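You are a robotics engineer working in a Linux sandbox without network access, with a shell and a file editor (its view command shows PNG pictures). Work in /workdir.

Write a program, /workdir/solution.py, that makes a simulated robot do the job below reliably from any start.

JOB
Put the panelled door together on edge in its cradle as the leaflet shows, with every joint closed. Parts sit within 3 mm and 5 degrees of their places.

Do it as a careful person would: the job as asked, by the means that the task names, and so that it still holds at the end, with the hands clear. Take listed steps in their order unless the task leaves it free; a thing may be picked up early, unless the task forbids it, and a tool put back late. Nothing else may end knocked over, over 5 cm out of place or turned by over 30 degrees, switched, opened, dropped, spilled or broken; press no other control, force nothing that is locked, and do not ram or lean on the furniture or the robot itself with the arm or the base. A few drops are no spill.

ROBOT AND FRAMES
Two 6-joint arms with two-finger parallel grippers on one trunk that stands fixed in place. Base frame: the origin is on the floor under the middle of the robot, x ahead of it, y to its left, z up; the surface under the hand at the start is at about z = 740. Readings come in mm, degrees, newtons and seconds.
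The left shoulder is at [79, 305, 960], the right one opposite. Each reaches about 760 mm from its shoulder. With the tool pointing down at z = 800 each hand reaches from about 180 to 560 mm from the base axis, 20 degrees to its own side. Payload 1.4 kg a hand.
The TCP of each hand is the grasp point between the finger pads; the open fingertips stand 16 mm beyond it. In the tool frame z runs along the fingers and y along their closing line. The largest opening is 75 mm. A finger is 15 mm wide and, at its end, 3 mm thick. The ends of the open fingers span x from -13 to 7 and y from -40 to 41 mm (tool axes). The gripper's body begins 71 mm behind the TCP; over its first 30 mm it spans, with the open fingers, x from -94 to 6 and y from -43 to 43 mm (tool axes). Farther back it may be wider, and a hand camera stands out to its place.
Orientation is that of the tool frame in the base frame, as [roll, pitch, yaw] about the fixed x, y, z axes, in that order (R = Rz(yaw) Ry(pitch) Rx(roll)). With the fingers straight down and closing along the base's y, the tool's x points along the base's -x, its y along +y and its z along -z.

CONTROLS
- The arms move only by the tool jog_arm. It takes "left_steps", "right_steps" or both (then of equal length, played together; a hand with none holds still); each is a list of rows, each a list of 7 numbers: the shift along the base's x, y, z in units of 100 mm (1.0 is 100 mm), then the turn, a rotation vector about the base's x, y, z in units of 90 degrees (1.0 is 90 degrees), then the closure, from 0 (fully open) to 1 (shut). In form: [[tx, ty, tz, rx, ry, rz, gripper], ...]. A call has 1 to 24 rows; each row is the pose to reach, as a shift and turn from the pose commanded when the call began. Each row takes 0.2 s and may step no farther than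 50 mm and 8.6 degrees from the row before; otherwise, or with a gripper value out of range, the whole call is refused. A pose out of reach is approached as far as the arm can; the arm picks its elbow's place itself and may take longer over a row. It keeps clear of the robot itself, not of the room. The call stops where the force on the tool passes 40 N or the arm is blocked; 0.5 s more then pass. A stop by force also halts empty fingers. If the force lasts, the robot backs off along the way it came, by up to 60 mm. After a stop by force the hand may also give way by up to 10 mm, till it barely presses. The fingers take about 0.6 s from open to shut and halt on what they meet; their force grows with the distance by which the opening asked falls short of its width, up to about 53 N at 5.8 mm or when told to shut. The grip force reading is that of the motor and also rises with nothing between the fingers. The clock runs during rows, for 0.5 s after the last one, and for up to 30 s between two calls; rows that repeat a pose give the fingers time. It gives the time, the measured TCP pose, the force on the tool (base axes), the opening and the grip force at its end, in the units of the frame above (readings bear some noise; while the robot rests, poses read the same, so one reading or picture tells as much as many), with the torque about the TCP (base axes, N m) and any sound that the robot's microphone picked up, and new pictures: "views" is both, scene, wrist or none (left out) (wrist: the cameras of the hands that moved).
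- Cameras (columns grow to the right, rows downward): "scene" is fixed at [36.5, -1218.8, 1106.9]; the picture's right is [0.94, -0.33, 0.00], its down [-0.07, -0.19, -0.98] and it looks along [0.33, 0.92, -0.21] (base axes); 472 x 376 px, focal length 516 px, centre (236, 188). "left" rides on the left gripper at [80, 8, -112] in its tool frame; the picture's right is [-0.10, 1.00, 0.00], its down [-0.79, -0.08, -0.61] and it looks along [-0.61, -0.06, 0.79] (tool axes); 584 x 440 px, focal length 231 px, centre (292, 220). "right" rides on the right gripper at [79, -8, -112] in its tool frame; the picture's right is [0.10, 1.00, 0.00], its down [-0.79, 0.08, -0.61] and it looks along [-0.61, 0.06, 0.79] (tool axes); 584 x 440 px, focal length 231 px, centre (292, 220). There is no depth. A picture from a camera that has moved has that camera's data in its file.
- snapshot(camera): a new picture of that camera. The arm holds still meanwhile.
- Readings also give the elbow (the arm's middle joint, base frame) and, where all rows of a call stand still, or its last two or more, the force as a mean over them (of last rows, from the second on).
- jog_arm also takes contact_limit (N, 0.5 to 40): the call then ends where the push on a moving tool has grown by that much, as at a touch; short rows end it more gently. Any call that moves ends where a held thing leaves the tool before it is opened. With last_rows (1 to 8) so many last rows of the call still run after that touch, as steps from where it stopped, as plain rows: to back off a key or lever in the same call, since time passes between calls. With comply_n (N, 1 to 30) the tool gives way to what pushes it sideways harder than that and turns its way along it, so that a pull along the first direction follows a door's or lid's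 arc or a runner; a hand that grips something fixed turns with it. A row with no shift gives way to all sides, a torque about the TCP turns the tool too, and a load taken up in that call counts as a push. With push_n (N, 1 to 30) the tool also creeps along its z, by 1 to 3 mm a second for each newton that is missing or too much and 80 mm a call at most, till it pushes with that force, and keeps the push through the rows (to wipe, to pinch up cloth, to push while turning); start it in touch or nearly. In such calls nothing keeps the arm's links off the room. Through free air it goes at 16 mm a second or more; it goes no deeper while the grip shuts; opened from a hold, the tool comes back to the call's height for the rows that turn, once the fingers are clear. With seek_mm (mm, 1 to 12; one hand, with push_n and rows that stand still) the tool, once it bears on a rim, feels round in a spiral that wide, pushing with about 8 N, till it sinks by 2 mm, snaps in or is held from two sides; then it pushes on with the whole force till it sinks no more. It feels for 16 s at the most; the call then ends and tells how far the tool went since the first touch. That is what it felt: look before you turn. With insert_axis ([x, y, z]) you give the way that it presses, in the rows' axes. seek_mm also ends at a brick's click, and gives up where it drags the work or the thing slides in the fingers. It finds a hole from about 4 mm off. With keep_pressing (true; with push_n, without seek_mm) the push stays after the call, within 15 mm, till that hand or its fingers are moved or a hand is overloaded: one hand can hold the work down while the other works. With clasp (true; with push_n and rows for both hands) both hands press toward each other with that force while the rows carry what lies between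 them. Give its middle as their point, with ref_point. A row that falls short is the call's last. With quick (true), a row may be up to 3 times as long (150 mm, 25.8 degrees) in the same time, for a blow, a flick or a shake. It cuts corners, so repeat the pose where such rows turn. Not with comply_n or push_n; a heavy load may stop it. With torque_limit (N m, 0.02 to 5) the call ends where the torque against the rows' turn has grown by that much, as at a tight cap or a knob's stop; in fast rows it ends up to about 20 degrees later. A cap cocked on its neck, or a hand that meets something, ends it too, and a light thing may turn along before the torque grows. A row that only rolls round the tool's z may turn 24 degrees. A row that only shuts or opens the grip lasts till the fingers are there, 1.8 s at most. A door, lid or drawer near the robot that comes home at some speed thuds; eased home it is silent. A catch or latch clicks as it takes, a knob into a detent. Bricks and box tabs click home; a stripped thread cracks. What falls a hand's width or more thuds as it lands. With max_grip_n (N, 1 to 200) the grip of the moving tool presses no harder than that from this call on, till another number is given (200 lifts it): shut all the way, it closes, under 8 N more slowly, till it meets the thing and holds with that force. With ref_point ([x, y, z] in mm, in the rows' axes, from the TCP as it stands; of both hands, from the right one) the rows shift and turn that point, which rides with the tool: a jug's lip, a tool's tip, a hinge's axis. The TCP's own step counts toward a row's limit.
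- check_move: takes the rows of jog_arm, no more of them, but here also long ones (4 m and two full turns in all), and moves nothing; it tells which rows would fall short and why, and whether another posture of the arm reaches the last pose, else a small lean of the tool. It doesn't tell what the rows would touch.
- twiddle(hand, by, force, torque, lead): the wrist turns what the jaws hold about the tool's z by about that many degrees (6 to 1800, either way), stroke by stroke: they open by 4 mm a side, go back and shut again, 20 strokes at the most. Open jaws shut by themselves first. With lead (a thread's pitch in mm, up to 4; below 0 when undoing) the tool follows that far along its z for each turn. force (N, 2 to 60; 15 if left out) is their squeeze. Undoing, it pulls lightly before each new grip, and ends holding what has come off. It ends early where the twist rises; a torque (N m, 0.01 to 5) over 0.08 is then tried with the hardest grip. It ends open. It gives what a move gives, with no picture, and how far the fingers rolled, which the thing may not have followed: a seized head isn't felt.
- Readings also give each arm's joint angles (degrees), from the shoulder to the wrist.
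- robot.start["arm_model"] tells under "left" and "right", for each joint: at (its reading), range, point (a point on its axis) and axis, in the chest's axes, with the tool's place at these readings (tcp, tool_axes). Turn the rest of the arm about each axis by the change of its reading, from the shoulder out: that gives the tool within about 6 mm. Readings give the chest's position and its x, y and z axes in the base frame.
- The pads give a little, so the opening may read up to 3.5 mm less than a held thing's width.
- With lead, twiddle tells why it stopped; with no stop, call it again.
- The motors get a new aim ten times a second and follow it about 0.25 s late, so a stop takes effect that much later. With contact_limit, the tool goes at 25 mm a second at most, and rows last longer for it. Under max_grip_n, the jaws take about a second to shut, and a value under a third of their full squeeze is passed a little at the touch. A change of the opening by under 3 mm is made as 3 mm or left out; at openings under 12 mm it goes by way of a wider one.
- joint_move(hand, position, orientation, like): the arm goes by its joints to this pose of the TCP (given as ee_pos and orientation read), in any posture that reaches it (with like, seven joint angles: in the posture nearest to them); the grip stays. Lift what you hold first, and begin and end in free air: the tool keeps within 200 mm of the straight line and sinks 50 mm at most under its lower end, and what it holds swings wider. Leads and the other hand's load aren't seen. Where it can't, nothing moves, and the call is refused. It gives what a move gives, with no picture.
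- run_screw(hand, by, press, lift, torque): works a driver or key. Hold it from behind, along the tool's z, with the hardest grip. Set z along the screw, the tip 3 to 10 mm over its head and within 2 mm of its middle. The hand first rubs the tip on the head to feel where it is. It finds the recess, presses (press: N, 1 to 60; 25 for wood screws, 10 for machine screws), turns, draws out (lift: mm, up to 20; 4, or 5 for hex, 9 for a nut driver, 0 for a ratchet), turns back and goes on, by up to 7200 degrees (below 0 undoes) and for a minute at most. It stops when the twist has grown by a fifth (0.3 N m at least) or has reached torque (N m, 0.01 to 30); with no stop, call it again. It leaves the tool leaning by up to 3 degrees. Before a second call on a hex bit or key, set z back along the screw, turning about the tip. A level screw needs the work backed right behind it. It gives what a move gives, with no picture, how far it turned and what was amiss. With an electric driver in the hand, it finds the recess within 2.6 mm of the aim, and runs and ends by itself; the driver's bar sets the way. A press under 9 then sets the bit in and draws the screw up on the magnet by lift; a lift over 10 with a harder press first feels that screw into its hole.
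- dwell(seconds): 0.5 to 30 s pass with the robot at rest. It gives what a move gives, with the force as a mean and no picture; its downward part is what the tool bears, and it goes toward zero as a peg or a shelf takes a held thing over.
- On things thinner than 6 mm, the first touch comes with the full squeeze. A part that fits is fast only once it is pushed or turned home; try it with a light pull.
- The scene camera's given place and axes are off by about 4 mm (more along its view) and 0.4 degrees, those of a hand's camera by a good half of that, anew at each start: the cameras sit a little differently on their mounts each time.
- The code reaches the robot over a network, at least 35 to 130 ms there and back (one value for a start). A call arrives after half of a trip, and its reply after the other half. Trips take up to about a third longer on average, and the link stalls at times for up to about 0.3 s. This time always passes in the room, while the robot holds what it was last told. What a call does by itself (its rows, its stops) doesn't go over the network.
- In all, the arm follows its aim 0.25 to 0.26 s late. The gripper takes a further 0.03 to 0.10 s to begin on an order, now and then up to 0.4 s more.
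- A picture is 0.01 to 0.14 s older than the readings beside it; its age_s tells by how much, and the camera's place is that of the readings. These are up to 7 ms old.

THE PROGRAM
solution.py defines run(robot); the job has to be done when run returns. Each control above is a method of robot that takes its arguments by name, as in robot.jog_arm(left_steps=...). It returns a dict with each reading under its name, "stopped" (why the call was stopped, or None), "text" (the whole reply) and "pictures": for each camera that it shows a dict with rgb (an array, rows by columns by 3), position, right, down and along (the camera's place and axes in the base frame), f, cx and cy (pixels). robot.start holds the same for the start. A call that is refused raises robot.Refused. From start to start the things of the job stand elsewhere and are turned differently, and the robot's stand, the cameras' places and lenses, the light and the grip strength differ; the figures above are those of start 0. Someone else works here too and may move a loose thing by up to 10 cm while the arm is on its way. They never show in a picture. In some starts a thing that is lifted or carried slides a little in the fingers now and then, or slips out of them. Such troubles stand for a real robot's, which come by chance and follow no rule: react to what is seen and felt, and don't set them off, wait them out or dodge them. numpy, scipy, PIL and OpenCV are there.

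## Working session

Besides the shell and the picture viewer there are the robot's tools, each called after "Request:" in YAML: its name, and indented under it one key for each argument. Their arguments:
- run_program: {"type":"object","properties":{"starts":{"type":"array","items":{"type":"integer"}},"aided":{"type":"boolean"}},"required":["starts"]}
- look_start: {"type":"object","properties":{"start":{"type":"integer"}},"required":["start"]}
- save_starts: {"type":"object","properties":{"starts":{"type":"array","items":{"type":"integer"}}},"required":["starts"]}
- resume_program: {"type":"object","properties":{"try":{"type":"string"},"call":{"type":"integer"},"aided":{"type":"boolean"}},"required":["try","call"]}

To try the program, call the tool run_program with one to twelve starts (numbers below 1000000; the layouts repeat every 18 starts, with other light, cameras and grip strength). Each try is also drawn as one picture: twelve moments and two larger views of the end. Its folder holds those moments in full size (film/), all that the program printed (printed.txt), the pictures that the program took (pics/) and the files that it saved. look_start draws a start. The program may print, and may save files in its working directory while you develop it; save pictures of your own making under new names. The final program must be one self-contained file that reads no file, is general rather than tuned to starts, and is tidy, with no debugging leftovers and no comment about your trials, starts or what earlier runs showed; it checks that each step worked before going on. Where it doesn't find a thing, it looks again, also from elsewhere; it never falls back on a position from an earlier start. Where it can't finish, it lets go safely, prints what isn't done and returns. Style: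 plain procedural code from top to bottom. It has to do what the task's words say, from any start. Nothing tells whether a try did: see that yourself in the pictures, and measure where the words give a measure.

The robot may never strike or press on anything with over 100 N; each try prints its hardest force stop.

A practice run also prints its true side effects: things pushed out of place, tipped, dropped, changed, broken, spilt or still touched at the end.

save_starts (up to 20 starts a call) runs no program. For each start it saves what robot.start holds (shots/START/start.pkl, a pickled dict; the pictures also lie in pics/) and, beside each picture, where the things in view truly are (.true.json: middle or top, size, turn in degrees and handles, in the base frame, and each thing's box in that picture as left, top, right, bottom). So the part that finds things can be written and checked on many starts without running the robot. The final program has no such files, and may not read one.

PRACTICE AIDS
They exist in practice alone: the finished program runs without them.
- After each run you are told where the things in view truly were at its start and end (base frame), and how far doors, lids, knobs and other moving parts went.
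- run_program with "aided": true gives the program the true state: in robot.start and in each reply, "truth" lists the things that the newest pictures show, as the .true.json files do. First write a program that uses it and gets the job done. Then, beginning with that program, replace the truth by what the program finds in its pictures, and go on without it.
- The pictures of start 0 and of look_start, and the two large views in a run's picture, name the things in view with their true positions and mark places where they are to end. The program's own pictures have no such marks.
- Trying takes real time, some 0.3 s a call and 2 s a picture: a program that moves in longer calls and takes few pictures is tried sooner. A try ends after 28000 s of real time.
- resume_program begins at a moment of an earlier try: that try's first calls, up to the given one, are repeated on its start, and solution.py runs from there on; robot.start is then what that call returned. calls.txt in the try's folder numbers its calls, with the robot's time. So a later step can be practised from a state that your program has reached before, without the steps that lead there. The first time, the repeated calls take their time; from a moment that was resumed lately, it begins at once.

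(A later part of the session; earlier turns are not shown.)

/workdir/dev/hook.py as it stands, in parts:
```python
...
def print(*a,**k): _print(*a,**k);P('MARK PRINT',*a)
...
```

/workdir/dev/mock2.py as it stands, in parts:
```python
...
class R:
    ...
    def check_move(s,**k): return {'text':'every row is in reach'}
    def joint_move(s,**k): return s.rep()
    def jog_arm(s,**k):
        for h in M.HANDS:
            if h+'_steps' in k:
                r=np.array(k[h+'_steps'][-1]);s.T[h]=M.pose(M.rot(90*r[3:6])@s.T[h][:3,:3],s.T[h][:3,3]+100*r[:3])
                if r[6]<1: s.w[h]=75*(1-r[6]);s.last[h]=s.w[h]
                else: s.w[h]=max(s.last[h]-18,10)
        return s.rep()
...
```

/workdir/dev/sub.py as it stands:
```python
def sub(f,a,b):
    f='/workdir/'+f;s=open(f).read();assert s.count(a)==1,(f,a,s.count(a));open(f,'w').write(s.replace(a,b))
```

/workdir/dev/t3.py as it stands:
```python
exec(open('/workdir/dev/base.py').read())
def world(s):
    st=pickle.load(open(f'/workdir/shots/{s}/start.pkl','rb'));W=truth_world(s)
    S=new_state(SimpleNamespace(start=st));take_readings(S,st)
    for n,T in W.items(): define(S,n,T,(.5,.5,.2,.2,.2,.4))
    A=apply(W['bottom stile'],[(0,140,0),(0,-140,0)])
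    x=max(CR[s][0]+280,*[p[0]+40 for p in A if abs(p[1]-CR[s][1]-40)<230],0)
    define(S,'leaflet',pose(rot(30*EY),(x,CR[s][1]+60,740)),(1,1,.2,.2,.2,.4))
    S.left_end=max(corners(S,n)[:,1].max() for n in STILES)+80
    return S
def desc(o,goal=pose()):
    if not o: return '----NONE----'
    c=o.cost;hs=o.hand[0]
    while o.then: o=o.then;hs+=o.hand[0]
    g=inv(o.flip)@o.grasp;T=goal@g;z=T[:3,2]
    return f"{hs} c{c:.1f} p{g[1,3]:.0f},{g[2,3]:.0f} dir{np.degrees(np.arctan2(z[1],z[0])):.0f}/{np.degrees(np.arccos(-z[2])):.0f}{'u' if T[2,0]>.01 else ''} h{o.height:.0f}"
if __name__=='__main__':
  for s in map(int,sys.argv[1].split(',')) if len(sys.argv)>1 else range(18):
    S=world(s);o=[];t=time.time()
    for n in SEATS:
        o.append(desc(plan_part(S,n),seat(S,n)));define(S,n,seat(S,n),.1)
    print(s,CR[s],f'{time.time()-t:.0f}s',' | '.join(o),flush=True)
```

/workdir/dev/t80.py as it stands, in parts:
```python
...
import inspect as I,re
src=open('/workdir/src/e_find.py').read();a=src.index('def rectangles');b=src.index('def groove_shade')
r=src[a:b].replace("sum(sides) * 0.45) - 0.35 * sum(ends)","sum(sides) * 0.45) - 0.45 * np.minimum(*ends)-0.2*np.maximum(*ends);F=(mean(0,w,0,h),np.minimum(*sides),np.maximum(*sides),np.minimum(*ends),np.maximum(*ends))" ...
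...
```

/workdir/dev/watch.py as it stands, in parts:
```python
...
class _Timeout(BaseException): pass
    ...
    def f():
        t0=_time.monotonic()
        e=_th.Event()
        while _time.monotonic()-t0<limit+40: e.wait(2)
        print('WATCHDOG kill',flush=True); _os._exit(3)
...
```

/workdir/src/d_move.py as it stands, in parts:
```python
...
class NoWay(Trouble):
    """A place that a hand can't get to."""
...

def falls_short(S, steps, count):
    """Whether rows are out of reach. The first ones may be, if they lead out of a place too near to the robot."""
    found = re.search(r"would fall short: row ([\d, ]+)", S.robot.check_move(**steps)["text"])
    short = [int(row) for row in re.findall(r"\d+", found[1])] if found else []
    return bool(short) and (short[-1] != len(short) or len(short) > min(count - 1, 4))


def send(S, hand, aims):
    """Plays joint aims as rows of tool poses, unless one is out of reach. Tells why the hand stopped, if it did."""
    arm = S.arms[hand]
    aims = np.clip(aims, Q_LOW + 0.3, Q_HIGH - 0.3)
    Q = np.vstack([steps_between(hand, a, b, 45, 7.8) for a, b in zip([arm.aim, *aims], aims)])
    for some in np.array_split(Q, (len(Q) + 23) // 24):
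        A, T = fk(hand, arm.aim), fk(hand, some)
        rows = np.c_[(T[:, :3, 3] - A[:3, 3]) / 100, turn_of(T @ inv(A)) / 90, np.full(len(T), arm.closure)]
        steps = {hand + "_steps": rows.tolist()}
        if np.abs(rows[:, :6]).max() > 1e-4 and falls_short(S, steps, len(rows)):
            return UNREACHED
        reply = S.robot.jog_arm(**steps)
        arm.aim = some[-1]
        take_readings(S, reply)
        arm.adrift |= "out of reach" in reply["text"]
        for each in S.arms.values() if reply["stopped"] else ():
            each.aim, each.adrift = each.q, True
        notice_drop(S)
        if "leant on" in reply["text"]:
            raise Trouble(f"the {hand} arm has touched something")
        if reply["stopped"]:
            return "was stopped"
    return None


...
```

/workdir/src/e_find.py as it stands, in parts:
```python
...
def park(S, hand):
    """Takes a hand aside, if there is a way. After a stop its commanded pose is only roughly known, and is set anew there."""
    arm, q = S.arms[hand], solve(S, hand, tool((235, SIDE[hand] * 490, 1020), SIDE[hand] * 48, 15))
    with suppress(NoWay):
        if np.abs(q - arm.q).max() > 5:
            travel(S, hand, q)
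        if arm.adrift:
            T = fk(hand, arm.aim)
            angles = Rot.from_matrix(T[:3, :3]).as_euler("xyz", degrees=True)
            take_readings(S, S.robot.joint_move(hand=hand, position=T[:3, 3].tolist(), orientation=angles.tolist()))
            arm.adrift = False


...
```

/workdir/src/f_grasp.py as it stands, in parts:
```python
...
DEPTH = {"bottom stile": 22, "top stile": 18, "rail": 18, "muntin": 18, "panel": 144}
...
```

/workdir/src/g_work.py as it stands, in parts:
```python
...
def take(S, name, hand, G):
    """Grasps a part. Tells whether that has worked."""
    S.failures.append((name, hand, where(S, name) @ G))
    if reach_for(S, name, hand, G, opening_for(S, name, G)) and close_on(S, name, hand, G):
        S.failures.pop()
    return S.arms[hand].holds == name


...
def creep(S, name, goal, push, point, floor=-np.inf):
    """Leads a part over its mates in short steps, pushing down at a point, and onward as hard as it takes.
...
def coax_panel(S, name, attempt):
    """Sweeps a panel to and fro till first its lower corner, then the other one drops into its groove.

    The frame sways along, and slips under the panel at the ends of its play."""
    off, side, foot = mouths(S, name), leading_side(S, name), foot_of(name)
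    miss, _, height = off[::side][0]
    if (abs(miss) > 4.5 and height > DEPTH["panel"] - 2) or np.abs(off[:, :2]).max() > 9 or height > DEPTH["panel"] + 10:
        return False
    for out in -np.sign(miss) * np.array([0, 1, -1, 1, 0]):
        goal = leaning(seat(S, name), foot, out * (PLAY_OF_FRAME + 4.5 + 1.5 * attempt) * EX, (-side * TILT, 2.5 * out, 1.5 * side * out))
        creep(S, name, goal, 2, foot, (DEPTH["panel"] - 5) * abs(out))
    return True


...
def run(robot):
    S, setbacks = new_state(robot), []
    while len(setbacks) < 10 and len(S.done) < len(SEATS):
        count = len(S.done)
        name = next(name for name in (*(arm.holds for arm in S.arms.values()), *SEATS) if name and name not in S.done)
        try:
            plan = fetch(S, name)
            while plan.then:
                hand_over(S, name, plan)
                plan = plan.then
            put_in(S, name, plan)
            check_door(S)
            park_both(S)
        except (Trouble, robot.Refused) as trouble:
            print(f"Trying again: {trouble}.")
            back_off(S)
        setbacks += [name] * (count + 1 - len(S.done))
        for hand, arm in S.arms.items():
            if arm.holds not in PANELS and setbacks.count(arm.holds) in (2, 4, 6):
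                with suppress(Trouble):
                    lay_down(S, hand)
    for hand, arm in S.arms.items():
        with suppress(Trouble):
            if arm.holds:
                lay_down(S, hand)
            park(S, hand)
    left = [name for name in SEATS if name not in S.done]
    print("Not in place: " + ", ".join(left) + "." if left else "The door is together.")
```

```bash
cd /workdir && cat src/f_grasp.py
```

```text
# ---------------------------------------------------------------- choosing grasps

FLIPS = [pose(rot(180 * axis)) for axis in (0 * EZ, EZ, EY, EX)]
SAME_LOOK = {"bottom stile": FLIPS[:2], "top stile": FLIPS[:2], "rail": FLIPS[::2], "muntin": FLIPS, "panel": FLIPS}
DEPTH = {"bottom stile": 22, "top stile": 18, "rail": 18, "muntin": 18, "panel": 144}
LEAN = {"bottom stile": 16}
HANDOVER_COST = 3.0
SEATS = {"bottom stile": pose(None, (0, 0, 30)), "first rail": pose(None, (0, 122, 117)),
         "second rail": FLIPS[1] @ pose(None, (0, 122, 117)), "muntin": pose(None, (0, 0, 117)),
         "first panel": pose(None, (0, 60, 117)), "second panel": pose(None, (0, -60, 117)),
         "top stile": pose(None, (0, 0, 204))}


def seat(S, name):
    return where(S, "cradle") @ SEATS[name]


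def foot_of(name):
    """The middle of a part's lower end."""
    return MODELS[KINDS[name]]["low"].min(0) * EZ


def backed(T, distance):
    return T @ pose(None, (0, 0, -distance))


def withdrawn(kind, T):
    """Where a hand goes that has let go of a part in the door."""
    return backed(T, 28) if kind in ("rail", "muntin") else shifted(backed(T, 15), 30 * EZ)


@cache
def grasp_list(kind):
    """Tool poses in a part's frame, and how little each is liked."""
    if kind == "panel":
        found = [(tool((0, y, z), yaw, tilt), abs(y) / 40 + abs(52 - z) / 30 + abs(tilt - 20) / 80)
                 for yaw in (90, -90) for tilt in range(-90, 101, 5) for y in range(-40, 41, 10) for z in (66, 52, 36, 15)]
    elif kind in ("rail", "muntin"):
        found = [(pose(rot(yaw * EZ)) @ tool((7 - np.dot((11, 16), rot(tilt * EZ)[:2, 0]), 0, z), 0, tilt),
                  abs(z + 15) / 30 + abs(tilt - 68) / 20)
                 for yaw in (0, 180) for tilt in range(45, 101, 5) for z in range(-45, 58, 14)]
    else:
        found = [(tool((0, y, z), yaw, tilt), abs(y) / 25 + abs(tilt) / 25 + z / 20)
                 for yaw in (90, -90) for tilt in range(-30, 81, 5) for y in range(-108, 109, 18) for z in (3, 10)]
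    G, dislike = np.array([G for G, _ in found]), np.array([cost for _, cost in found])
    fits = gap(hand_balls(GRIP_WIDTH[kind] + 12), G, as_boxes([(MODELS[kind], pose())])) > 3
    return G[fits], dislike[fits]


def awkward(S, hand, T):
    """A cost for each run of tool poses that grows near the joints' limits and the stand; infinite beyond the limits."""
    Q = solve(S, hand, T)
    room, apart = leeway(Q).min(-1), gap(hand_balls(0)[:15], fk(hand, Q), as_boxes([(blocks([STAND]), pose())])).min(-1)
    return np.where(room > 2, np.maximum(18 - room, 0) ** 2 / 50 + np.maximum(20 - apart, 0) / 2, np.inf)


def clumsy(S, hand, T):
    """A cost for each tool pose that grows as the arm nears a singular posture, where it follows badly."""
    J = jacobian(hand, solve(S, hand, T), T[:, :3, 3]) * np.repeat((0.0573, 0.1), 3)[:, None]
    return (np.maximum(0.032 - np.linalg.svd(J, compute_uv=False)[:, -1], 0) / 0.01) ** 2


def crowded(T, boxes):
    """An infinite cost for each tool pose where the gripper's bulk has no room."""
    balls = hand_balls(0)
    return np.where(gap(balls[balls[:, 3] > 5], T, boxes) > 2, 0, np.inf) if len(T) else 0


def shunned(S, name, hand, T):
    """A cost for each tool pose that is like one where this hand has failed with this part."""
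    return sum(3 * np.exp(-np.linalg.norm(turn_of(T @ inv(failed)), axis=-1) / 18 - np.linalg.norm((T - failed)[..., :3, 3], axis=-1) / 80)
               for part, failer, failed in S.failures if (part, failer) == (name, hand))


def pick_poses(T):
    return np.stack([T, backed(T, 22), backed(T, 45), shifted(T, 30 * EZ)], -3)


def all_grasps(kind):
    """The grasps under each flip of the part, and how little each is liked."""
    G, dislike = grasp_list(kind)
    return np.concatenate([flip @ G for flip in SAME_LOOK[kind]]), np.tile(dislike, len(SAME_LOOK[kind]))


@cache
def odd_grasps(kind):
    """Grasps that only serve to pick up a fallen bar: from any side, and shallow ones too."""
    G, dislike = all_grasps(kind)
    G, dislike = (G[::3], dislike[::3]) if kind in STILES else (G, dislike)
    rolls = pose(np.array([rot(angle * (EY if kind in STILES else EZ)) for angle in (0, 90, 180, 270)]))
    return (np.concatenate([roll @ backed(G, less) for less in (0, 7) for roll in rolls]),
            np.concatenate([dislike + less for less in (0, 7) for _ in rolls]))


def pick_grasps(S, name):
    lists = [all_grasps(KINDS[name])] + [odd_grasps(KINDS[name])] * (name in S.fallen - set(PANELS))
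    return map(np.concatenate, zip(*lists))


def opening_for(S, name, G):
    """How far the fingers open for these grasps; less for a fallen part, which may lie near to others."""
    return np.minimum(width_in(KINDS[name], G) + (12 if name in S.fallen and not S.things[name].hand else 18), 75)


def takings(S, name, hand, poses, opening):
    """The cost of each tool pose for picking a part up, and a test of whether the hand has room for it."""
    poses, boxes, opening = pick_poses(poses), obstacles(S), np.broadcast_to(opening, len(poses))

    @cache
    def has_room(k):
        return np.all(clearance(S, hand, solve(S, hand, poses[k, :3]), hand_balls(round(opening[k])), boxes) > (0.5, 3, 6))

    cost = awkward(S, hand, poses) + shunned(S, name, hand, poses[:, 0])
    cost[np.isfinite(cost)] += crowded(poses[np.isfinite(cost), 0], boxes)
    return cost, has_room


def puttings(S, name, hand, G):
    """The cost of each grasp at the part's seat, and how far over the seat each has to let go (None: no room at all)."""
    kind, goal = KINDS[name], seat(S, name)
    boxes, balls = obstacles(S, skip=name), hand_balls(GRIP_WIDTH[kind] + 10)
    ups = np.linspace(0, DEPTH[kind], 13 if kind == "panel" else 3)
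    highest = ups[5] if kind == "panel" else 0

    @cache
    def height(k):
        T = shifted(goal @ G[k], ups[:, None] * EZ)
        Q = solve(S, hand, np.array([*T, *withdrawn(kind, T)]))
        going, leaving = ((leeway(Q) > 2) & (clearance(S, hand, Q, balls, boxes) > 5)).reshape(2, -1)
        return next((up for n, up in enumerate(ups) if up <= highest and going[n:].all() and leaving[n]), None)

    entry = turned(shifted(goal, (DEPTH[kind] + 10) * EZ), -LEAN.get(kind, 0) * EY, apply(goal, foot_of(name)) + DEPTH[kind] * EZ)
    poses = np.stack([shifted(goal, highest * EZ) @ G, shifted(goal, (DEPTH[kind] + 6) * EZ) @ G, shifted(entry, 18 * EZ) @ G], 1)
    cost = awkward(S, hand, poses) + shunned(S, name, hand, goal @ G)
    some = np.isfinite(cost)
    cost[some] += clumsy(S, hand, poses[some, 1]) + crowded(poses[some, 0], boxes)
    return cost, height


def cheapest(cost, test, count):
    """Indices of the lowest costs that pass the test."""
    order = (np.unravel_index(k, cost.shape) for k in np.argsort(cost, None)[:min(500, np.isfinite(cost).sum())])
    return list(islice((index for index in order if test(*index)), count))


def stage(cost, hand, grasp, flip=pose(), height=0.0, place=None, then=None):
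    """A hand's hold on a part. Either the part is passed on at a place, or it is flipped and let go at a height."""
    return SimpleNamespace(cost=cost, hand=hand, grasp=grasp, flip=flip, height=height, place=place, then=then)


@cache
def meeting_places():
    points = np.random.default_rng(0).uniform((230, -120, 950), (470, 120, 1270), (5000, 3))
    return pose(Rot.random(len(points), random_state=0).as_matrix(), points)


def passes(S, name, gives, gets, count):
    """The best ways to pass a part on, from one of the first holds to one of the second."""
    if not gives or not gets:
        return []
    giver, getter, places, kind = gives[0].hand, gets[0].hand, meeting_places(), KINDS[name]
    gives = gives[::len(gives) // 60 + 1]

    def strained(hold):
        room = np.minimum(*(leeway(ik(hold.hand, places @ backed(hold.grasp, distance))) for distance in (0, 60)))
        cost = hold.cost + shunned(S, name, hold.hand, places @ hold.grasp)
        return cost + np.where(room > 9, np.maximum(32 - room, 0) ** 2 / 250, np.inf)

    exposed = (places[:, 2, 3] - 950) / 300 + np.maximum(S.front + 10 - places[:, 0, 3], 0) / 20
    giving = np.array([strained(give) + exposed for give in gives])
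    getting = np.array([strained(get) for get in gets])
    balls, boxes = hand_balls(GRIP_WIDTH[kind] + 18), obstacles(S, skip=name)
    bodies = [(gripper_body(min(width_in(kind, give.grasp) + 18, 75)), give.grasp) for give in gives]
    apart = np.array([gap(balls, np.array([get.grasp for get in gets]), as_boxes([body])) for body in bodies])
    place = np.array([(costs + getting).argmin(1) for costs in giving])
    cost = np.take_along_axis(giving, place, 1) + getting[np.arange(len(gets)), place]
    cost += HANDOVER_COST + np.where(apart > 6, np.maximum(22 - apart, 0) / 8, np.inf)

    def has_space(i, j):
        Q, R = (solve(S, hold.hand, np.array([backed(places[place[i, j]] @ hold.grasp, d) for d in (0, 30, 60)]))
                for hold in (gives[i], gets[j]))
        return (min(leeway(Q).min(), leeway(R).min()) > 5
                and clearance(S, giver, Q, np.vstack([balls, part_balls(name, inv(gives[i].grasp))]), boxes).min() > 30
                and clearance(S, getter, R, balls, boxes).min() > 30
                and clearance(S, getter, R, balls, as_boxes(arm_bodies(S, giver, Q[0])[1:])).min() > 30
                and clearance(S, giver, Q, balls, as_boxes(arm_bodies(S, getter, R[0])[1:])).min() > 30)

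    cost[cost > cost.min(1, keepdims=True) + (np.inf if count == 1 else 1e-6)] = np.inf
    return [stage(cost[i, j], giver, gives[i].grasp, place=places[place[i, j]], then=gets[j])
            for i, j in cheapest(cost, has_space, count)]


def plan_part(S, name):
    """The first hold of the best way to bring a part to its seat, in one hand or passed on once or twice."""
    kind, holder = KINDS[name], S.things[name].hand
    flips = SAME_LOOK[kind]
    G, dislike = grasp_list(kind)
    first, first_dislike = (grip_of(S, name)[None], np.zeros(1)) if holder else pick_grasps(S, name)
    plans, takes, puts, proper = [], {}, {}, width_in(kind, first[0]) == GRIP_WIDTH[kind]
    for hand in HANDS:
        put_cost, height = puttings(S, name, hand, G)
        puts[hand] = sorted((stage(put_cost[k] + dislike[k] + height(k) / 25, hand, flip @ G[k], flip, height(k))
                             for k, in cheapest(put_cost + dislike, lambda k: height(k) is not None, 60) for flip in flips),
                            key=lambda put: put.cost)[:100]
        if holder:
            takes[hand] = [stage(0.0, hand, first[0])] * (hand == holder)
            put_cost, height = puttings(S, name, hand, inv(np.array(flips)) @ first[0])
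            plans += [stage(put_cost[k] + height(k) / 25, hand, first[0], flips[k], height(k))
                      for k, in cheapest(put_cost, lambda k: hand == holder and proper and height(k) is not None, 4)]
            continue
        take_cost, has_room = takings(S, name, hand, where(S, name) @ first, opening_for(S, name, first))
        takes[hand] = [stage(take_cost[k] + first_dislike[k] / 4, hand, first[k]) for k, in cheapest(take_cost, has_room, 120)]
        cost = (take_cost + first_dislike)[:len(flips) * len(G)].reshape(len(flips), -1) + put_cost
        plans += [stage(cost[f, k] + height(k) / 25, hand, flips[f] @ G[k], flips[f], height(k))
                  for f, k in cheapest(cost, lambda f, k: height(k) is not None and has_room(f * len(G) + k), 12)]
    if min((plan.cost for plan in plans), default=np.inf) > HANDOVER_COST + 1:
        plans += [plan for hand in HANDS for plan in passes(S, name, takes[hand], puts[OTHER[hand]], 1)]
    if not plans:
        for hand in HANDS:
            middle = [stage(cost / 4, OTHER[hand], grasp) for grasp, cost in zip(*all_grasps(kind))]
            middle = [middle[k] for k in np.random.default_rng(0).permutation(len(middle))[:240]]
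            onward = [plan for k in range(0, 240, 48) for plan in passes(S, name, middle[k:k + 48], puts[hand] if takes[hand] else [], 12)]
            plans += passes(S, name, takes[hand], onward, 1)
    return min(plans, key=lambda plan: plan.cost, default=None)
```

```bash
cd /workdir && cat src/a_kin.py src/e_lost.py; cat dev/build.py; grep -l EXC runs/04*/printed.txt; awk 'length>130' src/*.py | wc -l;  awk 'length>120' src/*.py | wc -l
```

```text
"""Puts the panelled door together in its cradle.

The hand cameras are fitted to box models of the parts. A Kalman filter turns these fits into the poses of the parts
and the errors of both arms. Grasps and paths are planned on that estimate, and the joints are mated by touch.
Lengths are in mm, angles in degrees, forces in N. A part's x is its thickness, its y runs along the door, its z up.
"""
import re
from contextlib import suppress
from functools import cache
from itertools import islice
from types import SimpleNamespace

import cv2
import numpy as np
from scipy.sparse.csgraph import dijkstra
from scipy.spatial.transform import Rotation as Rot

HANDS = ("left", "right")
OTHER = {"left": "right", "right": "left"}
SIDE = {"left": 1.0, "right": -1.0}
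Q_LOW = np.array([-148.0, -88.0, 30.0, -88.0, 2.0, -118.0])
Q_HIGH = np.array([173.0, 118.0, 175.0, 88.0, 178.0, 118.0])
EX, EY, EZ = np.eye(3)


# ---------------------------------------------------------------- poses and arm kinematics

def pose(R=None, p=(0.0, 0.0, 0.0)):
    R = np.eye(3) if R is None else R
    T = np.zeros(np.broadcast_shapes(R.shape[:-2], np.shape(p)[:-1]) + (4, 4))
    T[..., :3, :3], T[..., :3, 3], T[..., 3, 3] = R, p, 1.0
    return T


def rot(vector):
    return cv2.Rodrigues(np.radians(np.asarray(vector, float)))[0]


def twist(e):
    return pose(rot(e[3:]), e[:3])


def turn_of(T):
    return Rot.from_matrix(T[..., :3, :3]).as_rotvec(degrees=True)


def inv(T):
    R = np.swapaxes(T[..., :3, :3], -1, -2)
    return pose(R, -(R @ T[..., :3, 3:])[..., 0])


def apply(T, points):
    points = np.asarray(points, float)
    if points.ndim == 1:
        return T[..., :3, :3] @ points + T[..., :3, 3]
    return points @ np.swapaxes(T[..., :3, :3], -1, -2) + T[..., None, :3, 3]


def shifted(T, d):
    return pose(T[..., :3, :3], T[..., :3, 3] + d)


def turned(T, vector, point):
    """The pose T turned about a point of the base frame."""
    R = rot(vector)
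    return pose(R, point - R @ point) @ T


def between(A, B, s):
    return pose(rot(s * turn_of(B @ inv(A))) @ A[:3, :3], (1 - s) * A[:3, 3] + s * B[:3, 3])


def adjoint(T):
    """Maps a small motion in the frame T to the same motion about the base frame's origin."""
    R = T[:3, :3]
    return np.block([[R, np.radians(np.cross(T[:3, 3], R.T)).T], [np.zeros((3, 3)), R]])


def chain(hand, q):
    """Points and axes of the six joints, and the tool's pose, for one posture or many."""
    s = SIDE[hand]
    q1, q2, q3, q4, q5, q6 = np.moveaxis(np.radians(q)[..., None], -2, 0)
    phi, psi, theta, swing, roll = -s * q1, q2 + q3 - np.pi / 2, q2 + q3 + q4 - np.pi / 2, s * (q5 - np.pi / 2), -s * q6
    out, n = np.cos(phi) * EX + np.sin(phi) * EY, np.cos(phi) * EY - np.sin(phi) * EX
    base = (60.0, 300.0 * s, 960.0) + 0 * out
    shoulder = base + 20 * out
    elbow = shoulder + 264 * (np.sin(q2) * out + np.cos(q2) * EZ)
    fore = elbow + (245 * np.cos(psi) + 60 * np.sin(psi)) * out + (60 * np.cos(psi) - 245 * np.sin(psi)) * EZ
    u, v = np.cos(theta) * out - np.sin(theta) * EZ, np.sin(theta) * out + np.cos(theta) * EZ
    wrist = fore + 74 * u
    z, y0 = np.cos(swing) * u + np.sin(swing) * n, np.cos(swing) * n - np.sin(swing) * u
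    x, y = np.sin(roll) * y0 - np.cos(roll) * v, np.cos(roll) * y0 + np.sin(roll) * v
    return (np.stack([base, shoulder, elbow, fore, wrist, wrist], -2),
            np.stack([0 * n - s * EZ, n, n, n, s * v, -s * z], -2),
            pose(np.stack([x, y, z], -1), wrist + 166.3 * z + 44 * x))


def fk(hand, q):
    return chain(hand, q)[2]


def ik(hand, T, reach=516.0):
    """Joint angles for tool poses (one or many), drawn in to where the wrist is within reach of the shoulder."""
    s = SIDE[hand]
    x, z = T[..., :3, 0], T[..., :3, 2]
    w = T[..., :3, 3] - 166.3 * z - 44 * x - (60.0, 300.0 * s, 960.0)
    phi = np.arctan2(w[..., 1], w[..., 0])
    c, sn = np.cos(phi), np.sin(phi)
    zr, zn = c * z[..., 0] + sn * z[..., 1], c * z[..., 1] - sn * z[..., 0]
    xr, xn = c * x[..., 0] + sn * x[..., 1], c * x[..., 1] - sn * x[..., 0]
    theta = (np.arctan2(-z[..., 2], zr) + np.pi / 2) % (2 * np.pi) - np.pi / 2
    r = np.hypot(w[..., 0], w[..., 1]) - 20 - 74 * np.cos(theta)
    h = w[..., 2] + 74 * np.sin(theta)
    d, lean = np.clip(np.hypot(r, h), 20, reach), np.arctan2(r, h)
    swing = np.arcsin(np.clip(zn, -1, 1))
    q2 = lean - np.arccos((d * d + 264 ** 2 - 245 ** 2 - 60 ** 2) / (2 * 264 * d))
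    psi = np.arctan2(264 * np.cos(q2) - d * np.cos(lean), d * np.sin(lean) - 264 * np.sin(q2)) + np.arctan2(60, 245)
    xu = xr * np.cos(theta) - x[..., 2] * np.sin(theta)
    xv = xr * np.sin(theta) + x[..., 2] * np.cos(theta)
    roll = np.arctan2(np.cos(swing) * xn - np.sin(swing) * xu, -xv)
    return np.degrees(np.stack([-s * phi, q2, psi - q2 + np.pi / 2, theta - psi, np.pi / 2 + s * swing, -s * roll], -1))


def leeway(q):
    """Degrees left to the nearest joint limit; negative for postures that the arm can't take."""
    return np.minimum(q - Q_LOW, Q_HIGH - q).min(-1)


def jacobian(hand, q, point):
    """Shift of a point that rides on the tool, and the turn, per degree of each joint."""
    points, axes, _ = chain(hand, q)
    return np.swapaxes(np.concatenate([np.radians(np.cross(axes, point[..., None, :] - points)), axes], -1), -1, -2)


def gravity(hand, q):
    """Torque (N m) that the arm's weight puts on each joint."""
    points, axes, T = chain(hand, q)
    middles = [(points[..., k, :] + points[..., min(k + 1, 5), :]) / 2 for k in range(1, 5)] + [apply(T, (-35, 0, -90))]
    torque = 0.0
    for k, (mass, middle) in enumerate(zip((1.47, 0.98, 0.47, 0.4, 0.8), middles)):
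        lever = middle[..., None, :] - points
        torque += 0.00981 * mass * (lever[..., 0] * axes[..., 1] - lever[..., 1] * axes[..., 0]) * (np.arange(6) < k + 2)
    return torque


def read_pose(reading, hand):
    R = Rot.from_euler("xyz", reading[hand + "_orientation"], degrees=True).as_matrix()
    return pose(R, reading[hand + "_ee_pos"])


def tool(p, yaw=0.0, tilt=0.0, roll=0.0):
    """Tool pose: fingers down, tilted forward, headed by yaw and rolled about the fingers."""
    return pose(rot(yaw * EZ) @ rot((180 - tilt) * EY) @ rot(roll * EZ), p)


# ---------------------------------------------------------------- finding parts that may lie anyhow

VOXEL = 5.0
SIDES = np.array([(-0.6, 0, 0.8), (0.1, 0.65, 0.75), (0.1, -0.65, 0.75), (0.3, 0, 0.95)])


def add_clues(S, view, name):
    """Marks a view's pixels: 1 where it shows the part's wood and no known thing explains that, -2 where it doesn't."""
    v, u = np.indices(view["mask"].shape)[:, ::2, ::2]
    view["scene"] = scene_from(S, view, view["camera"])
    depth, thing, _ = cast(view["scene"], np.c_[(np.c_[u.ravel(), v.ravel()] - view["centre"]) / view["f"], np.ones(u.size)])
    stuff = np.array([model["stuff"] for model, _ in view["scene"]] + [""])[thing]
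    depth, table, pale = (cv2.resize(np.float32(a).reshape(u.shape), view["mask"].shape[::-1], interpolation=cv2.INTER_NEAREST)
                          for a in (np.minimum(depth, 3000), stuff == "table", np.isin(stuff, ("ash", "beech"))))

    def core(region, size):
        return cv2.erode(np.float32(region * ~view["mask"]), np.ones((size, size), np.uint8))

    bare = table * core(view["wood"] < 0.1, 3)
    top = cv2.fillConvexPoly(0 * table, cv2.convexHull(np.int32(np.argwhere(bare)[:, ::-1])), 1) if bare.any() else 0
    clues = core(table * top, 7) * view["wood"] - 2 * bare
    if name in PANELS and core(pale, 3).sum() > 200:
        brown = np.log(cv2.GaussianBlur(view["rgb"], (0, 0), 1.2) + 3) @ (1, -1.4, 0.4)
        brown -= np.percentile(brown[core(pale, 3) > 0], 25)
        clues = np.minimum(clues + pale, brown > 0.12) - 2 * np.maximum(pale, table - bare) * core(brown < 0.08, 3)
    view["clues"] = np.dstack([clues, depth]).astype(np.float32)


def clues_at(views, points):
    """How much the views speak for something unknown at these points."""
    total = 0
    for view in views:
        X = apply(inv(view["camera"]), points)
        values, seen = sample(view, view["clues"], X)
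        total += values[..., 0] * (seen & (values[..., 1] > X[..., 2] - 5))
    return total


def inner_points(kind):
    half = np.maximum(MODELS[kind]["high"][0] - 3, 0)
    return np.stack(np.meshgrid(*map(np.linspace, -half, half, np.ceil(half / 9).astype(int) + 1)), -1).reshape(-1, 3)


def even_steps(kind):
    """Shifts and turns that each move a part's corners by about a millimetre."""
    half = MODELS[kind]["high"][0]
    return np.r_[1, 1, 1, 50 / np.hypot(np.roll(half, 1), np.roll(half, 2))]


def rough_poses(views, kind, boxes, centre, radius):
    """Poses of a part, best first, that fill what the views leave unexplained around a place."""
    rng, inner, low = np.random.default_rng(len(views)), inner_points(kind), np.r_[centre[:2] - radius, TABLE - 1.5 * VOXEL]
    grid = low + VOXEL * np.moveaxis(np.indices((int(2 * radius / VOXEL),) * 2 + (48,)), 0, -1)
    volume = clues_at(views, grid) - (grid[..., 2] - TABLE) / 300
    some = volume > -3
    volume[some] -= 5 * np.concatenate([box_distances(boxes, part).min(-1) < -2.6 for part in np.array_split(grid[some], 99)])

    def filled(T):
        cells = np.round((apply(T, inner) - low) / VOXEL).astype(int)
        return volume.ravel()[np.ravel_multi_index(np.moveaxis(cells, -1, 0), volume.shape, "clip")].mean(-1)

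    weight = np.maximum(volume.ravel() + 0.3, 0.0) ** 3 + 1e-9
    places = grid.reshape(-1, 3)[rng.choice(volume.size, 30000, p=weight / weight.sum())]
    T = pose(Rot.random(len(places), random_state=len(views)).as_matrix(), places)
    T = T[np.argsort(-filled(T))[:600]]
    for step in np.geomspace(9, 1, 18):
        moves = step * even_steps(kind) * rng.normal(size=(8 * len(T), 6))
        moves[:len(T)] = 0
        T = T @ pose(Rot.from_rotvec(moves[:, 3:], degrees=True).as_matrix(), moves[:, :3]).reshape(8, -1, 4, 4)
        T = T[filled(T).argmax(0), np.arange(T.shape[1])]
    return T[np.argsort(-filled(T))]


def distinct(kind, poses, apart, count):
    """The first poses of a part whose corners differ by so much."""
    points, kept = np.outer(BOTH, MODELS[kind]["high"][0]), []
    for T in poses:
        alike = apply(T @ np.array(SAME_LOOK[kind]), points)
        if len(kept) < count and all(np.abs(alike - apply(other, points)).max((1, 2)).min() > apart for other in kept):
            kept.append(T)
    return kept


def fit_views(views, kind, T, reach):
    """Fits a part near a pose to the edges in several views. Gives its pose and the quality of each edge point."""
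    sigma, found = reach / 3.5 * even_steps(kind), []
    for view in views:
        seen = inv(view["camera"]) @ T
        edges = visible_edges(view, [(MODELS[kind], seen)] + view["scene"], [0], 7.0)
        if len(edges["uv"]):
            found.append((*edge_profiles(view, edges, reach), edge_jacobian(view, edges) @ adjoint(seen) * sigma))
    if not found:
        return T, np.zeros(0)
    change, _, quality = align(*(np.concatenate(a) for a in zip(*found)), np.zeros(6), reach ** 2 // 6, reach)
    return T @ twist(change * sigma), quality


def best_pose(S, views, name, centre, radius, guesses):
    """The pose in which a part best explains the views while it rests on something, and the quality of that fit."""
    kind, known = KINDS[name], fork(S)
    known.things = {other: thing for other, thing in S.things.items() if other not in S.missing | {name}}
    boxes = as_boxes(bulk(S, known.things))
    for view in views:
        add_clues(known, view, name)
    poses = guesses + distinct(kind, rough_poses(views, kind, boxes, centre, radius), 8, 50)
    for reach, count in ((14, 16), (8, 4), (4, 1)):
        found = []
        for T in poses:
            T, quality = fit_views(views, kind, T, reach)
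            astray = max(abs(gap(part_balls(name, T), pose(), boxes)) - 4, 0) + 99 * (box_distances(boxes, T[:3, 3]).min() < 1)
            merit = np.sum(quality - 0.22) + 12 * clues_at(views, apply(T, inner_points(kind))).mean() - 3 * astray
            found.append((merit, quality.sum() / (len(quality) + 20), T))
        found.sort(key=lambda f: -f[0])
        poses = distinct(kind, [T for _, _, T in found], 2, count)
        poses += [poses[0] @ flip for flip in FLIPS[1:]]
    return found[0][2], found[0][1]


def glances(S, points, near, far, sides):
    """Views of the points from these sides, as far as a hand gets there."""
    views = []
    for side in sides:
        with suppress(NoWay):
            view = go_look(S, HANDS, points, near, far, side[None])
            views.append({**view, **stuff_maps(S, view), "camera": camera_state(S, view)[0]})
    return views


def track_down(S, name):
    """Looks for a part from several sides, first around its last place, then farther, and closely at what may be it."""
    centre, kind = np.r_[where(S, name)[:2, 3], TABLE + 10], KINDS[name]
    for radius in (230, 330, 450):
        zone = centre + 0.3 * radius * np.array([(x, y, 0) for x in range(-2, 3) for y in range(-2, 3)])
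        views, found = glances(S, zone, radius, radius + 170, SIDES), []
        homes = [seat(S, name)] + ([where(S, "holder") @ SLOTS[name]] if name in PANELS else [])
        for closer in (SIDES[1:3], SIDES[::3], []) if views else ():
            T, quality = best_pose(S, views, name, centre, radius, homes + found)
            if found and np.linalg.norm((T - found[-1])[:3, 3]) < 8 and quality > POOR_FIT[kind] + 0.1:
                define(S, name, T, np.r_[1.5, 1.5, 1, 0.7 * even_steps(kind)[3:]], frame=T)
                S.missing, S.unsure = S.missing - {name}, S.unsure | ({name} - set(PANELS))
                if name in PANELS and np.linalg.norm((T - homes[1])[:3, 3]) < 7:
                    S.in_holder, S.fallen = S.in_holder | {name}, S.fallen - {name}
                return
            found.append(T)
            views += glances(S, apply(T, inner_points(kind)[::3]), 170, 300, closer)
import sys,glob,base64,zlib
# build.py EXPERIMENT [RUN CALL]
src=''.join(open(f).read() for f in sorted(glob.glob('/workdir/src/*.py')))
if sys.argv[1]=='final': open('/workdir/solution.py','w').write(src);sys.exit()
st='_STATE=None\n'
if len(sys.argv)>2:
    b=open(f'/workdir/runs/{sys.argv[2]}/state_{sys.argv[3]}.pkl','rb').read()
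    st=f'import base64,zlib\n_STATE=({sys.argv[3]},zlib.decompress(base64.b64decode("{base64.b64encode(zlib.compress(b)).decode()}")))\n'
open('/workdir/solution.py','w').write(src+'\n'+open('/workdir/dev/watch.py').read()+open('/workdir/dev/hook.py').read()+open('/workdir/dev/drop.py').read()+st+open(f'/workdir/dev/{sys.argv[1]}.py').read())
runs/045_start134/printed.txt
runs/046_start134/printed.txt
runs/047_start134/printed.txt
runs/048_start134/printed.txt
12
60
```

```bash
cd /workdir && awk 'length>120 {print FILENAME":"FNR": "$0}' src/*.py | sed 's/^src\///' | cut -c1-175
```

```text
a_kin.py:142:         torque += 0.00981 * mass * (lever[..., 0] * axes[..., 1] - lever[..., 1] * axes[..., 0]) * (np.arange(6) < k + 2)
b_see.py:22:                 lines.append((np.where(np.arange(3) == k, low, corner), np.where(np.arange(3) == k, high, corner), True))
c_world.py:22:     "panel": solid([(-3, 3, -50, 50, -73.7, 73.7), (-1.7, 1.7, -50, 50, -75, 75), (-5.5, 5.5, -35, 35, -58, 58)], "walnut",
c_world.py:51:                         unsure=set(), fallen=set(), hints=[], lenience=0.0, failures=[], holder_turn=0.0, left_end=400.0,
c_world.py:57:         lens = {"f": picture["f"], "centre": np.array([picture["cx"], picture["cy"]]) - 0.5, "shape": np.shape(picture["rgb"])}
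c_world.py:59:                                        friction=FRICTION.copy(), closure=0.0, width=robot.start[hand + "_width"], holds=None,
c_world.py:176:     return blocks(boxes + [(-94, 8, -48, 48, -101, -61), (-79, -9, -36, 36, -200, -101), (-9, 105, -24, 24, -141, -106)])
c_world.py:217:         change, H, quality = align(*edge_profiles(view, edges, reach), A @ V, e @ V, 1 if reach == 4 else reach ** 2 // 6, reach)
d_move.py:82:     upper, fore = (points[:, k, None] + np.linspace(0, 1, 5)[:, None] * (points[:, k + 1] - points[:, k])[:, None] for k in (1, 2))
d_move.py:97:     return np.vstack([hand_balls(round(arm.width)), part_balls(arm.holds, inv(hand_pose(S, hand)) @ where(S, arm.holds))])
d_move.py:280:         if np.linalg.norm(apply(now, point) - apply(T, point)) < within + k / 2 and np.linalg.norm(turn_of(now @ inv(T))) < 1 + k / 4:
e_find.py:21:     return {**arm.lens, "hand": hand, "mask": gripper_mask(hand, arm.width, arm.lens["shape"]), "fellow": arm_bodies(S, OTHER[hand])}
e_find.py:42:     paper = np.clip(rgb[..., 2] / blue / 0.25 - 5, 0, 1) * np.clip((rgb[..., 2] / (rgb[..., 0] + 1) - 0.66) / 0.08, 0, 1)
e_find.py:73:         sums = cv2.integral(cv2.warpAffine(cells, np.c_[R, middle - R @ size / 2], tuple(size.tolist()), borderValue=0.5,
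e_find.py:83:         found += [(score[i, j], yaw, GRID[0, 0, :2] + CELL * (middle + R @ ((j + 4.5 + w / 2, i + 4.5 + h / 2) - size / 2)))
e_find.py:97:     X = apply(T, face * half + np.linspace(-0.9, 0.9, 30)[:, None] * along * half + np.array([0, -6.6, 6.6])[:, None, None] * EX)
e_find.py:149:         for score, T in rectangles(footprints(S, view, stuff, height), width, length, yaws, shape in ("holder", "leaflet")):
e_find.py:155:                 upright = name not in STILES or (groove_shade(trial, view, name, EZ) - 0.25) * (1 if name == STILES[0] else -1) > 0
e_find.py:192:     """Finds a held part anew if it has slid in the fingers. A panel doesn't show that edge on, or deep in its grooves."""
e_find.py:194:     if name in PANELS and (abs(eye[0]) < 0.4 * np.linalg.norm(eye) or np.all(np.abs(offset(S, name, foot_of(name))) < (6, 8, 100))):
e_find.py:213:         define(S, panel, T @ SLOTS[panel], (0.3, 0.5, 0.2, 0.1, 0.9, 0.2), rows, frame=T @ shifted(SLOTS[panel], -70 * EZ))
e_find.py:222:         lost = {name: count for name, (count, quality) in seen.items() if count > 14 and quality < POOR_FIT[KINDS[name]]}
e_find.py:261:     """Takes a hand aside, if there is a way. After a stop its commanded pose is only roughly known, and is set anew there."""
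e_find.py:285:     T = pose(R, centre - (R @ apply(arm.mount, ray * (distance / np.linalg.norm(ray, axis=1))[:, None])[..., None])[..., 0])
e_find.py:345:                 T = tool((x + shift / 2, SIDE[hand] * (y + shift), 1015), SIDE[hand] * (yaw + shift / 4), tilt + abs(shift) / 8)
e_find.py:377:     """Looks at a lying part from the side to find its groove. Tells how much more it looks like a muntin than a rail."""
e_find.py:393:             define(S, name, T @ over if shade < 0.2 else T, np.array([1, 1, 0, 0, 0, 0.3]) + 0.5 * (name in S.fallen), rows)
e_lost.py:13:     depth, thing, _ = cast(view["scene"], np.c_[(np.c_[u.ravel(), v.ravel()] - view["centre"]) / view["f"], np.ones(u.size)])
e_lost.py:15:     depth, table, pale = (cv2.resize(np.float32(a).reshape(u.shape), view["mask"].shape[::-1], interpolation=cv2.INTER_NEAREST)
e_lost.py:54:     rng, inner, low = np.random.default_rng(len(views)), inner_points(kind), np.r_[centre[:2] - radius, TABLE - 1.5 * VOXEL]
e_lost.py:58:     volume[some] -= 5 * np.concatenate([box_distances(boxes, part).min(-1) < -2.6 for part in np.array_split(grid[some], 99)])
e_lost.py:112:             astray = max(abs(gap(part_balls(name, T), pose(), boxes)) - 4, 0) + 99 * (box_distances(boxes, T[:3, 3]).min() < 1)
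f_grasp.py:39:                  for yaw in (90, -90) for tilt in range(-90, 101, 5) for y in range(-40, 41, 10) for z in (66, 52, 36, 15)]
f_grasp.py:53:     """A cost for each run of tool poses that grows near the joints' limits and the stand; infinite beyond the limits."""
f_grasp.py:73:     return sum(3 * np.exp(-np.linalg.norm(turn_of(T @ inv(failed)), axis=-1) / 18 - np.linalg.norm((T - failed)[..., :3, 3], axis=-1) / 80)
f_grasp.py:113:         return np.all(clearance(S, hand, solve(S, hand, poses[k, :3]), hand_balls(round(opening[k])), boxes) > (0.5, 3, 6))
f_grasp.py:121:     """The cost of each grasp at the part's seat, and how far over the seat each has to let go (None: no room at all)."""
f_grasp.py:134:     entry = turned(shifted(goal, (DEPTH[kind] + 10) * EZ), -LEAN.get(kind, 0) * EY, apply(goal, foot_of(name)) + DEPTH[kind] * EZ)
f_grasp.py:135:     poses = np.stack([shifted(goal, highest * EZ) @ G, shifted(goal, (DEPTH[kind] + 6) * EZ) @ G, shifted(entry, 18 * EZ) @ G], 1)
f_grasp.py:205:                              for k, in cheapest(put_cost + dislike, lambda k: height(k) is not None, 60) for flip in flips),
f_grasp.py:214:         takes[hand] = [stage(take_cost[k] + first_dislike[k] / 4, hand, first[k]) for k, in cheapest(take_cost, has_room, 120)]
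f_grasp.py:224:             onward = [plan for k in range(0, 240, 48) for plan in passes(S, name, middle[k:k + 48], puts[hand] if takes[hand] else [], 12)]
g_work.py:26:     if name in RAILS and abs(S.arms[hand].width - GRIP_WIDTH["muntin"] + 0.6) < 1.2 and not S.things[name].hand and "muntin" not in S.done:
g_work.py:61:         if name not in PANELS and gap(part_balls(name, where(trial, name)), pose(None, 5 * EZ), obstacles(S, skip=name)) < 3:
g_work.py:72:             options += [(cost + take_cost[k], hand, poses[k], angle) for k, in cheapest(take_cost + dislike, has_room, 1)]
g_work.py:145:             spots = np.array([(x - 15, tip[1], low + 37), (x - 12, tip[1], low), (x + 12, tip[1], low), tip, tip + 40 * EZ])
g_work.py:168:     """Ways to take a panel that lies about flat: one hand presses on its far tongue, the other gets under the near one."""
g_work.py:257:         cost = np.array([awkward(S, hand, poses) + shunned(S, name, hand, starts) + 4 * starts[:, 2, 2] for hand in HANDS])
g_work.py:258:         for h, k in cheapest(cost, lambda h, k: clearance(S, HANDS[h], solve(S, HANDS[h], poses[k]), hand_balls(0), boxes).min() > 6, 1):
g_work.py:263:     """Drags a fallen part to a better place, with the shut fingertips pressed on its top. Tells whether there is one."""
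g_work.py:277:             bear(S, hand, line(hand_pose(S, hand), shifted(start, shift), 8), force, apply(hand_pose(S, hand), FINGERTIPS))
g_work.py:412:         define(S, name, T, (0.3, 0.4, 0.25, pitch, 0.15 + amount, 0.1), thing_state(S, carrier)[1], frame=T @ pose(None, foot_of(name)))
g_work.py:423:     """Leads the stile into the cradle, which has no chamfer: one edge first, against an end and a side, then upright."""
g_work.py:448:     """Pushes a part down toward a pose while the push circles and the part turns to and fro, so that it slips off edges."""
g_work.py:463:     return ends(S, name) - (np.array([offset(S, stick, 75 * EZ) * (1, 1, 0) for stick in UNDER[name]]) if name in UNDER else 0)
g_work.py:509:     if (abs(miss) > 4.5 and height > DEPTH["panel"] - 2) or np.abs(off[:, :2]).max() > 9 or height > DEPTH["panel"] + 10:
g_work.py:512:         goal = leaning(seat(S, name), foot, out * (PLAY_OF_FRAME + 4.5 + 1.5 * attempt) * EX, (-side * TILT, 2.5 * out, 1.5 * side * out))
g_work.py:518:     """Sweeps the top stile across the frame till the tenons ride in its groove, and along till they find their mortises."""
g_work.py:523:         goal = leaning(seat(S, name), foot, (x * (PLAY_OF_FRAME + 2.5 + attempt), y * (9 + attempt), 0), (0, 2.5 * x, 0))
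g_work.py:645:         view = go_look(S, HANDS, np.vstack([corners(S, name) for name in S.done]), 190, 340, np.array([(-0.8, 0, 0.6), (0.8, 0, 0.6)]))
```

```bash
cd /workdir && cat dev/mock2.py; cat dev/sub.py; cat dev/drop.py | head -40
```

```text
# dry run: ideal arms, perfect knowledge (looks change nothing). mock2.py LAYOUT [maxcalls]
import pickle,sys,os,numpy as np
from scipy.spatial.transform import Rotation as Rot
sys.path.insert(0,'/workdir');sys.path.insert(0,'/workdir/dev');os.makedirs('/tmp/mock',exist_ok=True);os.chdir('/tmp/mock')
import solution as M
B={};exec(open('/workdir/dev/t3.py').read().split('if __name__')[0],B)
L=int(sys.argv[1]);W=B['world'](L);MAX=int(sys.argv[2]) if len(sys.argv)>2 else 900
class R:
    class Refused(Exception): pass
    def __init__(s):
        s.start=pickle.load(open(f'/workdir/shots/{L}/start.pkl','rb'));s.T={h:M.read_pose(s.start,h) for h in M.HANDS};s.w={h:75. for h in M.HANDS};s.n=0;s.last={}
        s.m={h:M.inv(s.T[h])@M.camera_pose(s.start['pictures'][h]) for h in M.HANDS}
    def rep(s):
        s.n+=1
        if s.n>MAX: raise KeyboardInterrupt
        r={'stopped':None,'text':'','t':s.n}
        for h,T in s.T.items():
            a=M._G.S.arms[h];q=M.ik(h,T)-a.side*a.friction;T=M.fk(h,q)
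            r.update({h+'_ee_pos':T[:3,3],h+'_orientation':Rot.from_matrix(T[:3,:3]).as_euler('xyz',degrees=True),h+'_width':s.w[h],h+'_force':[0,0,0]})
        return r
    def check_move(s,**k): return {'text':'every row is in reach'}
    def joint_move(s,**k): return s.rep()
    def jog_arm(s,**k):
        for h in M.HANDS:
            if h+'_steps' in k:
                r=np.array(k[h+'_steps'][-1]);s.T[h]=M.pose(M.rot(90*r[3:6])@s.T[h][:3,:3],s.T[h][:3,3]+100*r[:3])
                if r[6]<1: s.w[h]=75*(1-r[6]);s.last[h]=s.w[h]
                else: s.w[h]=max(s.last[h]-18,10)
        return s.rep()
    def snapshot(s,camera):
        C=M.fk(camera,M._G.S.arms[camera].q)@s.m[camera];p=dict(s.start['pictures'][camera]);p.update(rgb=np.full_like(p['rgb'],90),right=C[:3,0],down=C[:3,1],along=C[:3,2],position=C[:3,3])
        return {'pictures':{camera:p},'text':'','stopped':None}
def fit(S,view,names,limit=40): return S.x,S.P,{n:(100,.8) for n in names}
def discover(S,view): S.missing=set()
_n=M._new0
def new(robot):
    S=_n(robot)
    for n in W.things: M.define(S,n,B['where'](W,n),(.5,.5,.2,.2,.2,.4))
    S.missing=set();S.sorted=True;S.left_end=W.left_end;return S
_fb=M.fills_bay
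M.FRICTION=M.FRICTION*0;M.STIFFNESS=M.STIFFNESS*1e3;M.strain=lambda S,h:np.zeros(6);M.fit=fit;M.discover=discover;M._new0=new;M.fills_bay=lambda *a:_fb(*a) or True
M.run(R())
def sub(f,a,b):
    f='/workdir/'+f;s=open(f).read();assert s.count(a)==1,(f,a,s.count(a));open(f,'w').write(s.replace(a,b))

# forced drops
_G.drops={};_G.armed=None;_G.open=None
_SpyGet=_Spy.__getattr__
def _get(s,n):
    f=_SpyGet(s,n)
    def g(**k):
        if n=='jog_arm' and _G.open:
            for h in HANDS:
                for r in k.get(h+'_steps',[])[-4:]: r[6]=_G.open
        r=f(**k)
        for t in r.get('truth') or []: _G.truth[(t['name'],round(t['centre'][0]/30),round(t['centre'][1]/30))]=(_G.calls,t)
        return r
    return g
_Spy.__getattr__=_get;_G.truth={};_G.rng=None
_move1=move
def move(S,hand,Q):
    arm=S.arms[hand]
    if _G.rng is None: _G.rng=np.random.default_rng(int(np.asarray((S.robot.start.get('pictures') or {}).get('left',{}).get('rgb',0)).sum()))
    if arm.holds and _G.armed==arm.holds and _G.drops.get(arm.holds,0)>0 and len(Q)>7:
        _G.drops[arm.holds]-=1;_G.armed=None
        k=min(_G.rng.integers(6,14),len(Q));_G.open=max(1-(arm.width+14)/75,0.001)
        send(S,hand,lead(S,hand,np.array(Q[:k])));_G.open=None
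        P('MARK DROP',arm.holds,where(S,arm.holds)[:3,3].round(0))
        set_fingers(S,hand,0)
    _move1(S,hand,Q)
def _arm(S,r,n): _G.armed=n
_wrap('fetch',_arm)
def _truth(S,n):
    p=where(S,n)[:3,3];c=[(np.linalg.norm(p-t['centre']),t) for k,t in _G.truth.values() if k>_G.calls-4 and KINDS[n].split()[-1] in t['name']]
    if not c: return ''
    d,t=min(c,key=lambda a:a[0]);return 'truth off %.1f tilt %s'%(d,t.get('tilt'))
_wrap('best_pose',lambda S,r,v,n,*a:P('best',n,len(v),r[0][:3,3].round(0),r[0][2,:3].round(2),'q%.2f'%r[1]))
_wrap('track_down',lambda S,r,n:P('MARK tracked',n,n not in S.missing,where(S,n)[:3,3].round(0),where(S,n)[2,:3].round(2),_truth(S,n)))
_wrap('drag',lambda S,r,n:P('MARK dragged',n,r,where(S,n)[:3,3].round(0)))
_wrap('inspect',lambda S,r,n:P('inspected',n,'%.2f'%r,where(S,n)[2,:3].round(2)))
_wrap('scoop',lambda S,r,n:P('MARK scooped',n,r,S.things[n].hand,where(S,n)[:3,3].round(0)))
_wrap('bear',lambda S,r,h,ps,F,p:S.arms[h].holds or P('bear',h,np.round(F,1),force(S,h)))
```

```bash
cd /workdir && python3 - <<'EOF'
exec(open('dev/sub.py').read())
# behaviour changes first
sub('src/g_work.py','creep(S, name, goal, 2, foot, (DEPTH["panel"] - 5) * abs(out))','creep(S, name, goal, 2, foot, DEPTH["panel"] - (5 if out else 45))')
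sub('src/d_move.py','''def falls_short(S, steps, count):''','''def command(S, control, **arguments):
    """Calls one of the robot's controls. A refusal counts as a way that the hand can't take."""
    try:
        return getattr(S.robot, control)(**arguments)
    except S.robot.Refused as refusal:
        raise NoWay(f"the robot refuses to move ({refusal})") from refusal


def falls_short(S, steps, count):''')
sub('src/d_move.py','S.robot.check_move(**steps)["text"]','command(S, "check_move", **steps)["text"]')
sub('src/d_move.py','reply = S.robot.jog_arm(**steps)','reply = command(S, "jog_arm", **steps)')
sub('src/e_find.py','S.robot.joint_move(hand=hand, position=T[:3, 3].tolist(), orientation=angles.tolist())','command(S, "joint_move", hand=hand, position=T[:3, 3].tolist(), orientation=angles.tolist())')
sub('src/g_work.py','except (Trouble, robot.Refused) as trouble:','except Trouble as trouble:')
EOF
rm -rf old/src_pretidy; cp -r src old/src_pretidy; grep -c '^def ' src/*.py; python3 - <<'EOF'
import ast,glob
src=''.join(open(f).read() for f in sorted(glob.glob('/workdir/src/*.py')))
t=ast.parse(src)
print([f.name for f in t.body if isinstance(f,ast.FunctionDef) and not ast.get_docstring(f)])
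names=[n.id for n in ast.walk(t) if isinstance(n,ast.Name)]
print('unused',[f.name for f in t.body if isinstance(f,ast.FunctionDef) and f.name not in names])
from collections import Counter
c=Counter(names);print('unused consts',[n for n,k in c.items() if k==1 and n.isupper()])
EOF
```

```text
src/a_kin.py:18
src/b_see.py:12
src/c_world.py:21
src/d_move.py:29
src/e_find.py:27
src/e_lost.py:10
src/f_grasp.py:21
src/g_work.py:49
['pose', 'rot', 'twist', 'turn_of', 'inv', 'apply', 'shifted', 'between', 'fk', 'read_pose', 'camera_pose', 'project', 'new_state', 'note_posture', 'take_readings', 'foot_pose', 'thing_state', 'camera_state', 'hand_pose', 'where', 'gripper_body', 'part_balls', 'as_boxes', 'grown', 'box_distances', 'gap', 'carried_balls', 'glide', 'set_fingers', 'blank_view', 'park_both', 'corners', 'inner_points', 'seat', 'backed', 'pick_poses', 'pick_grasps', 'meeting_places', 'can_take', 'hand_over', 'raised', 'slide', 'watch', 'entered', 'put_in', 'run']
unused ['run']
unused consts []
```

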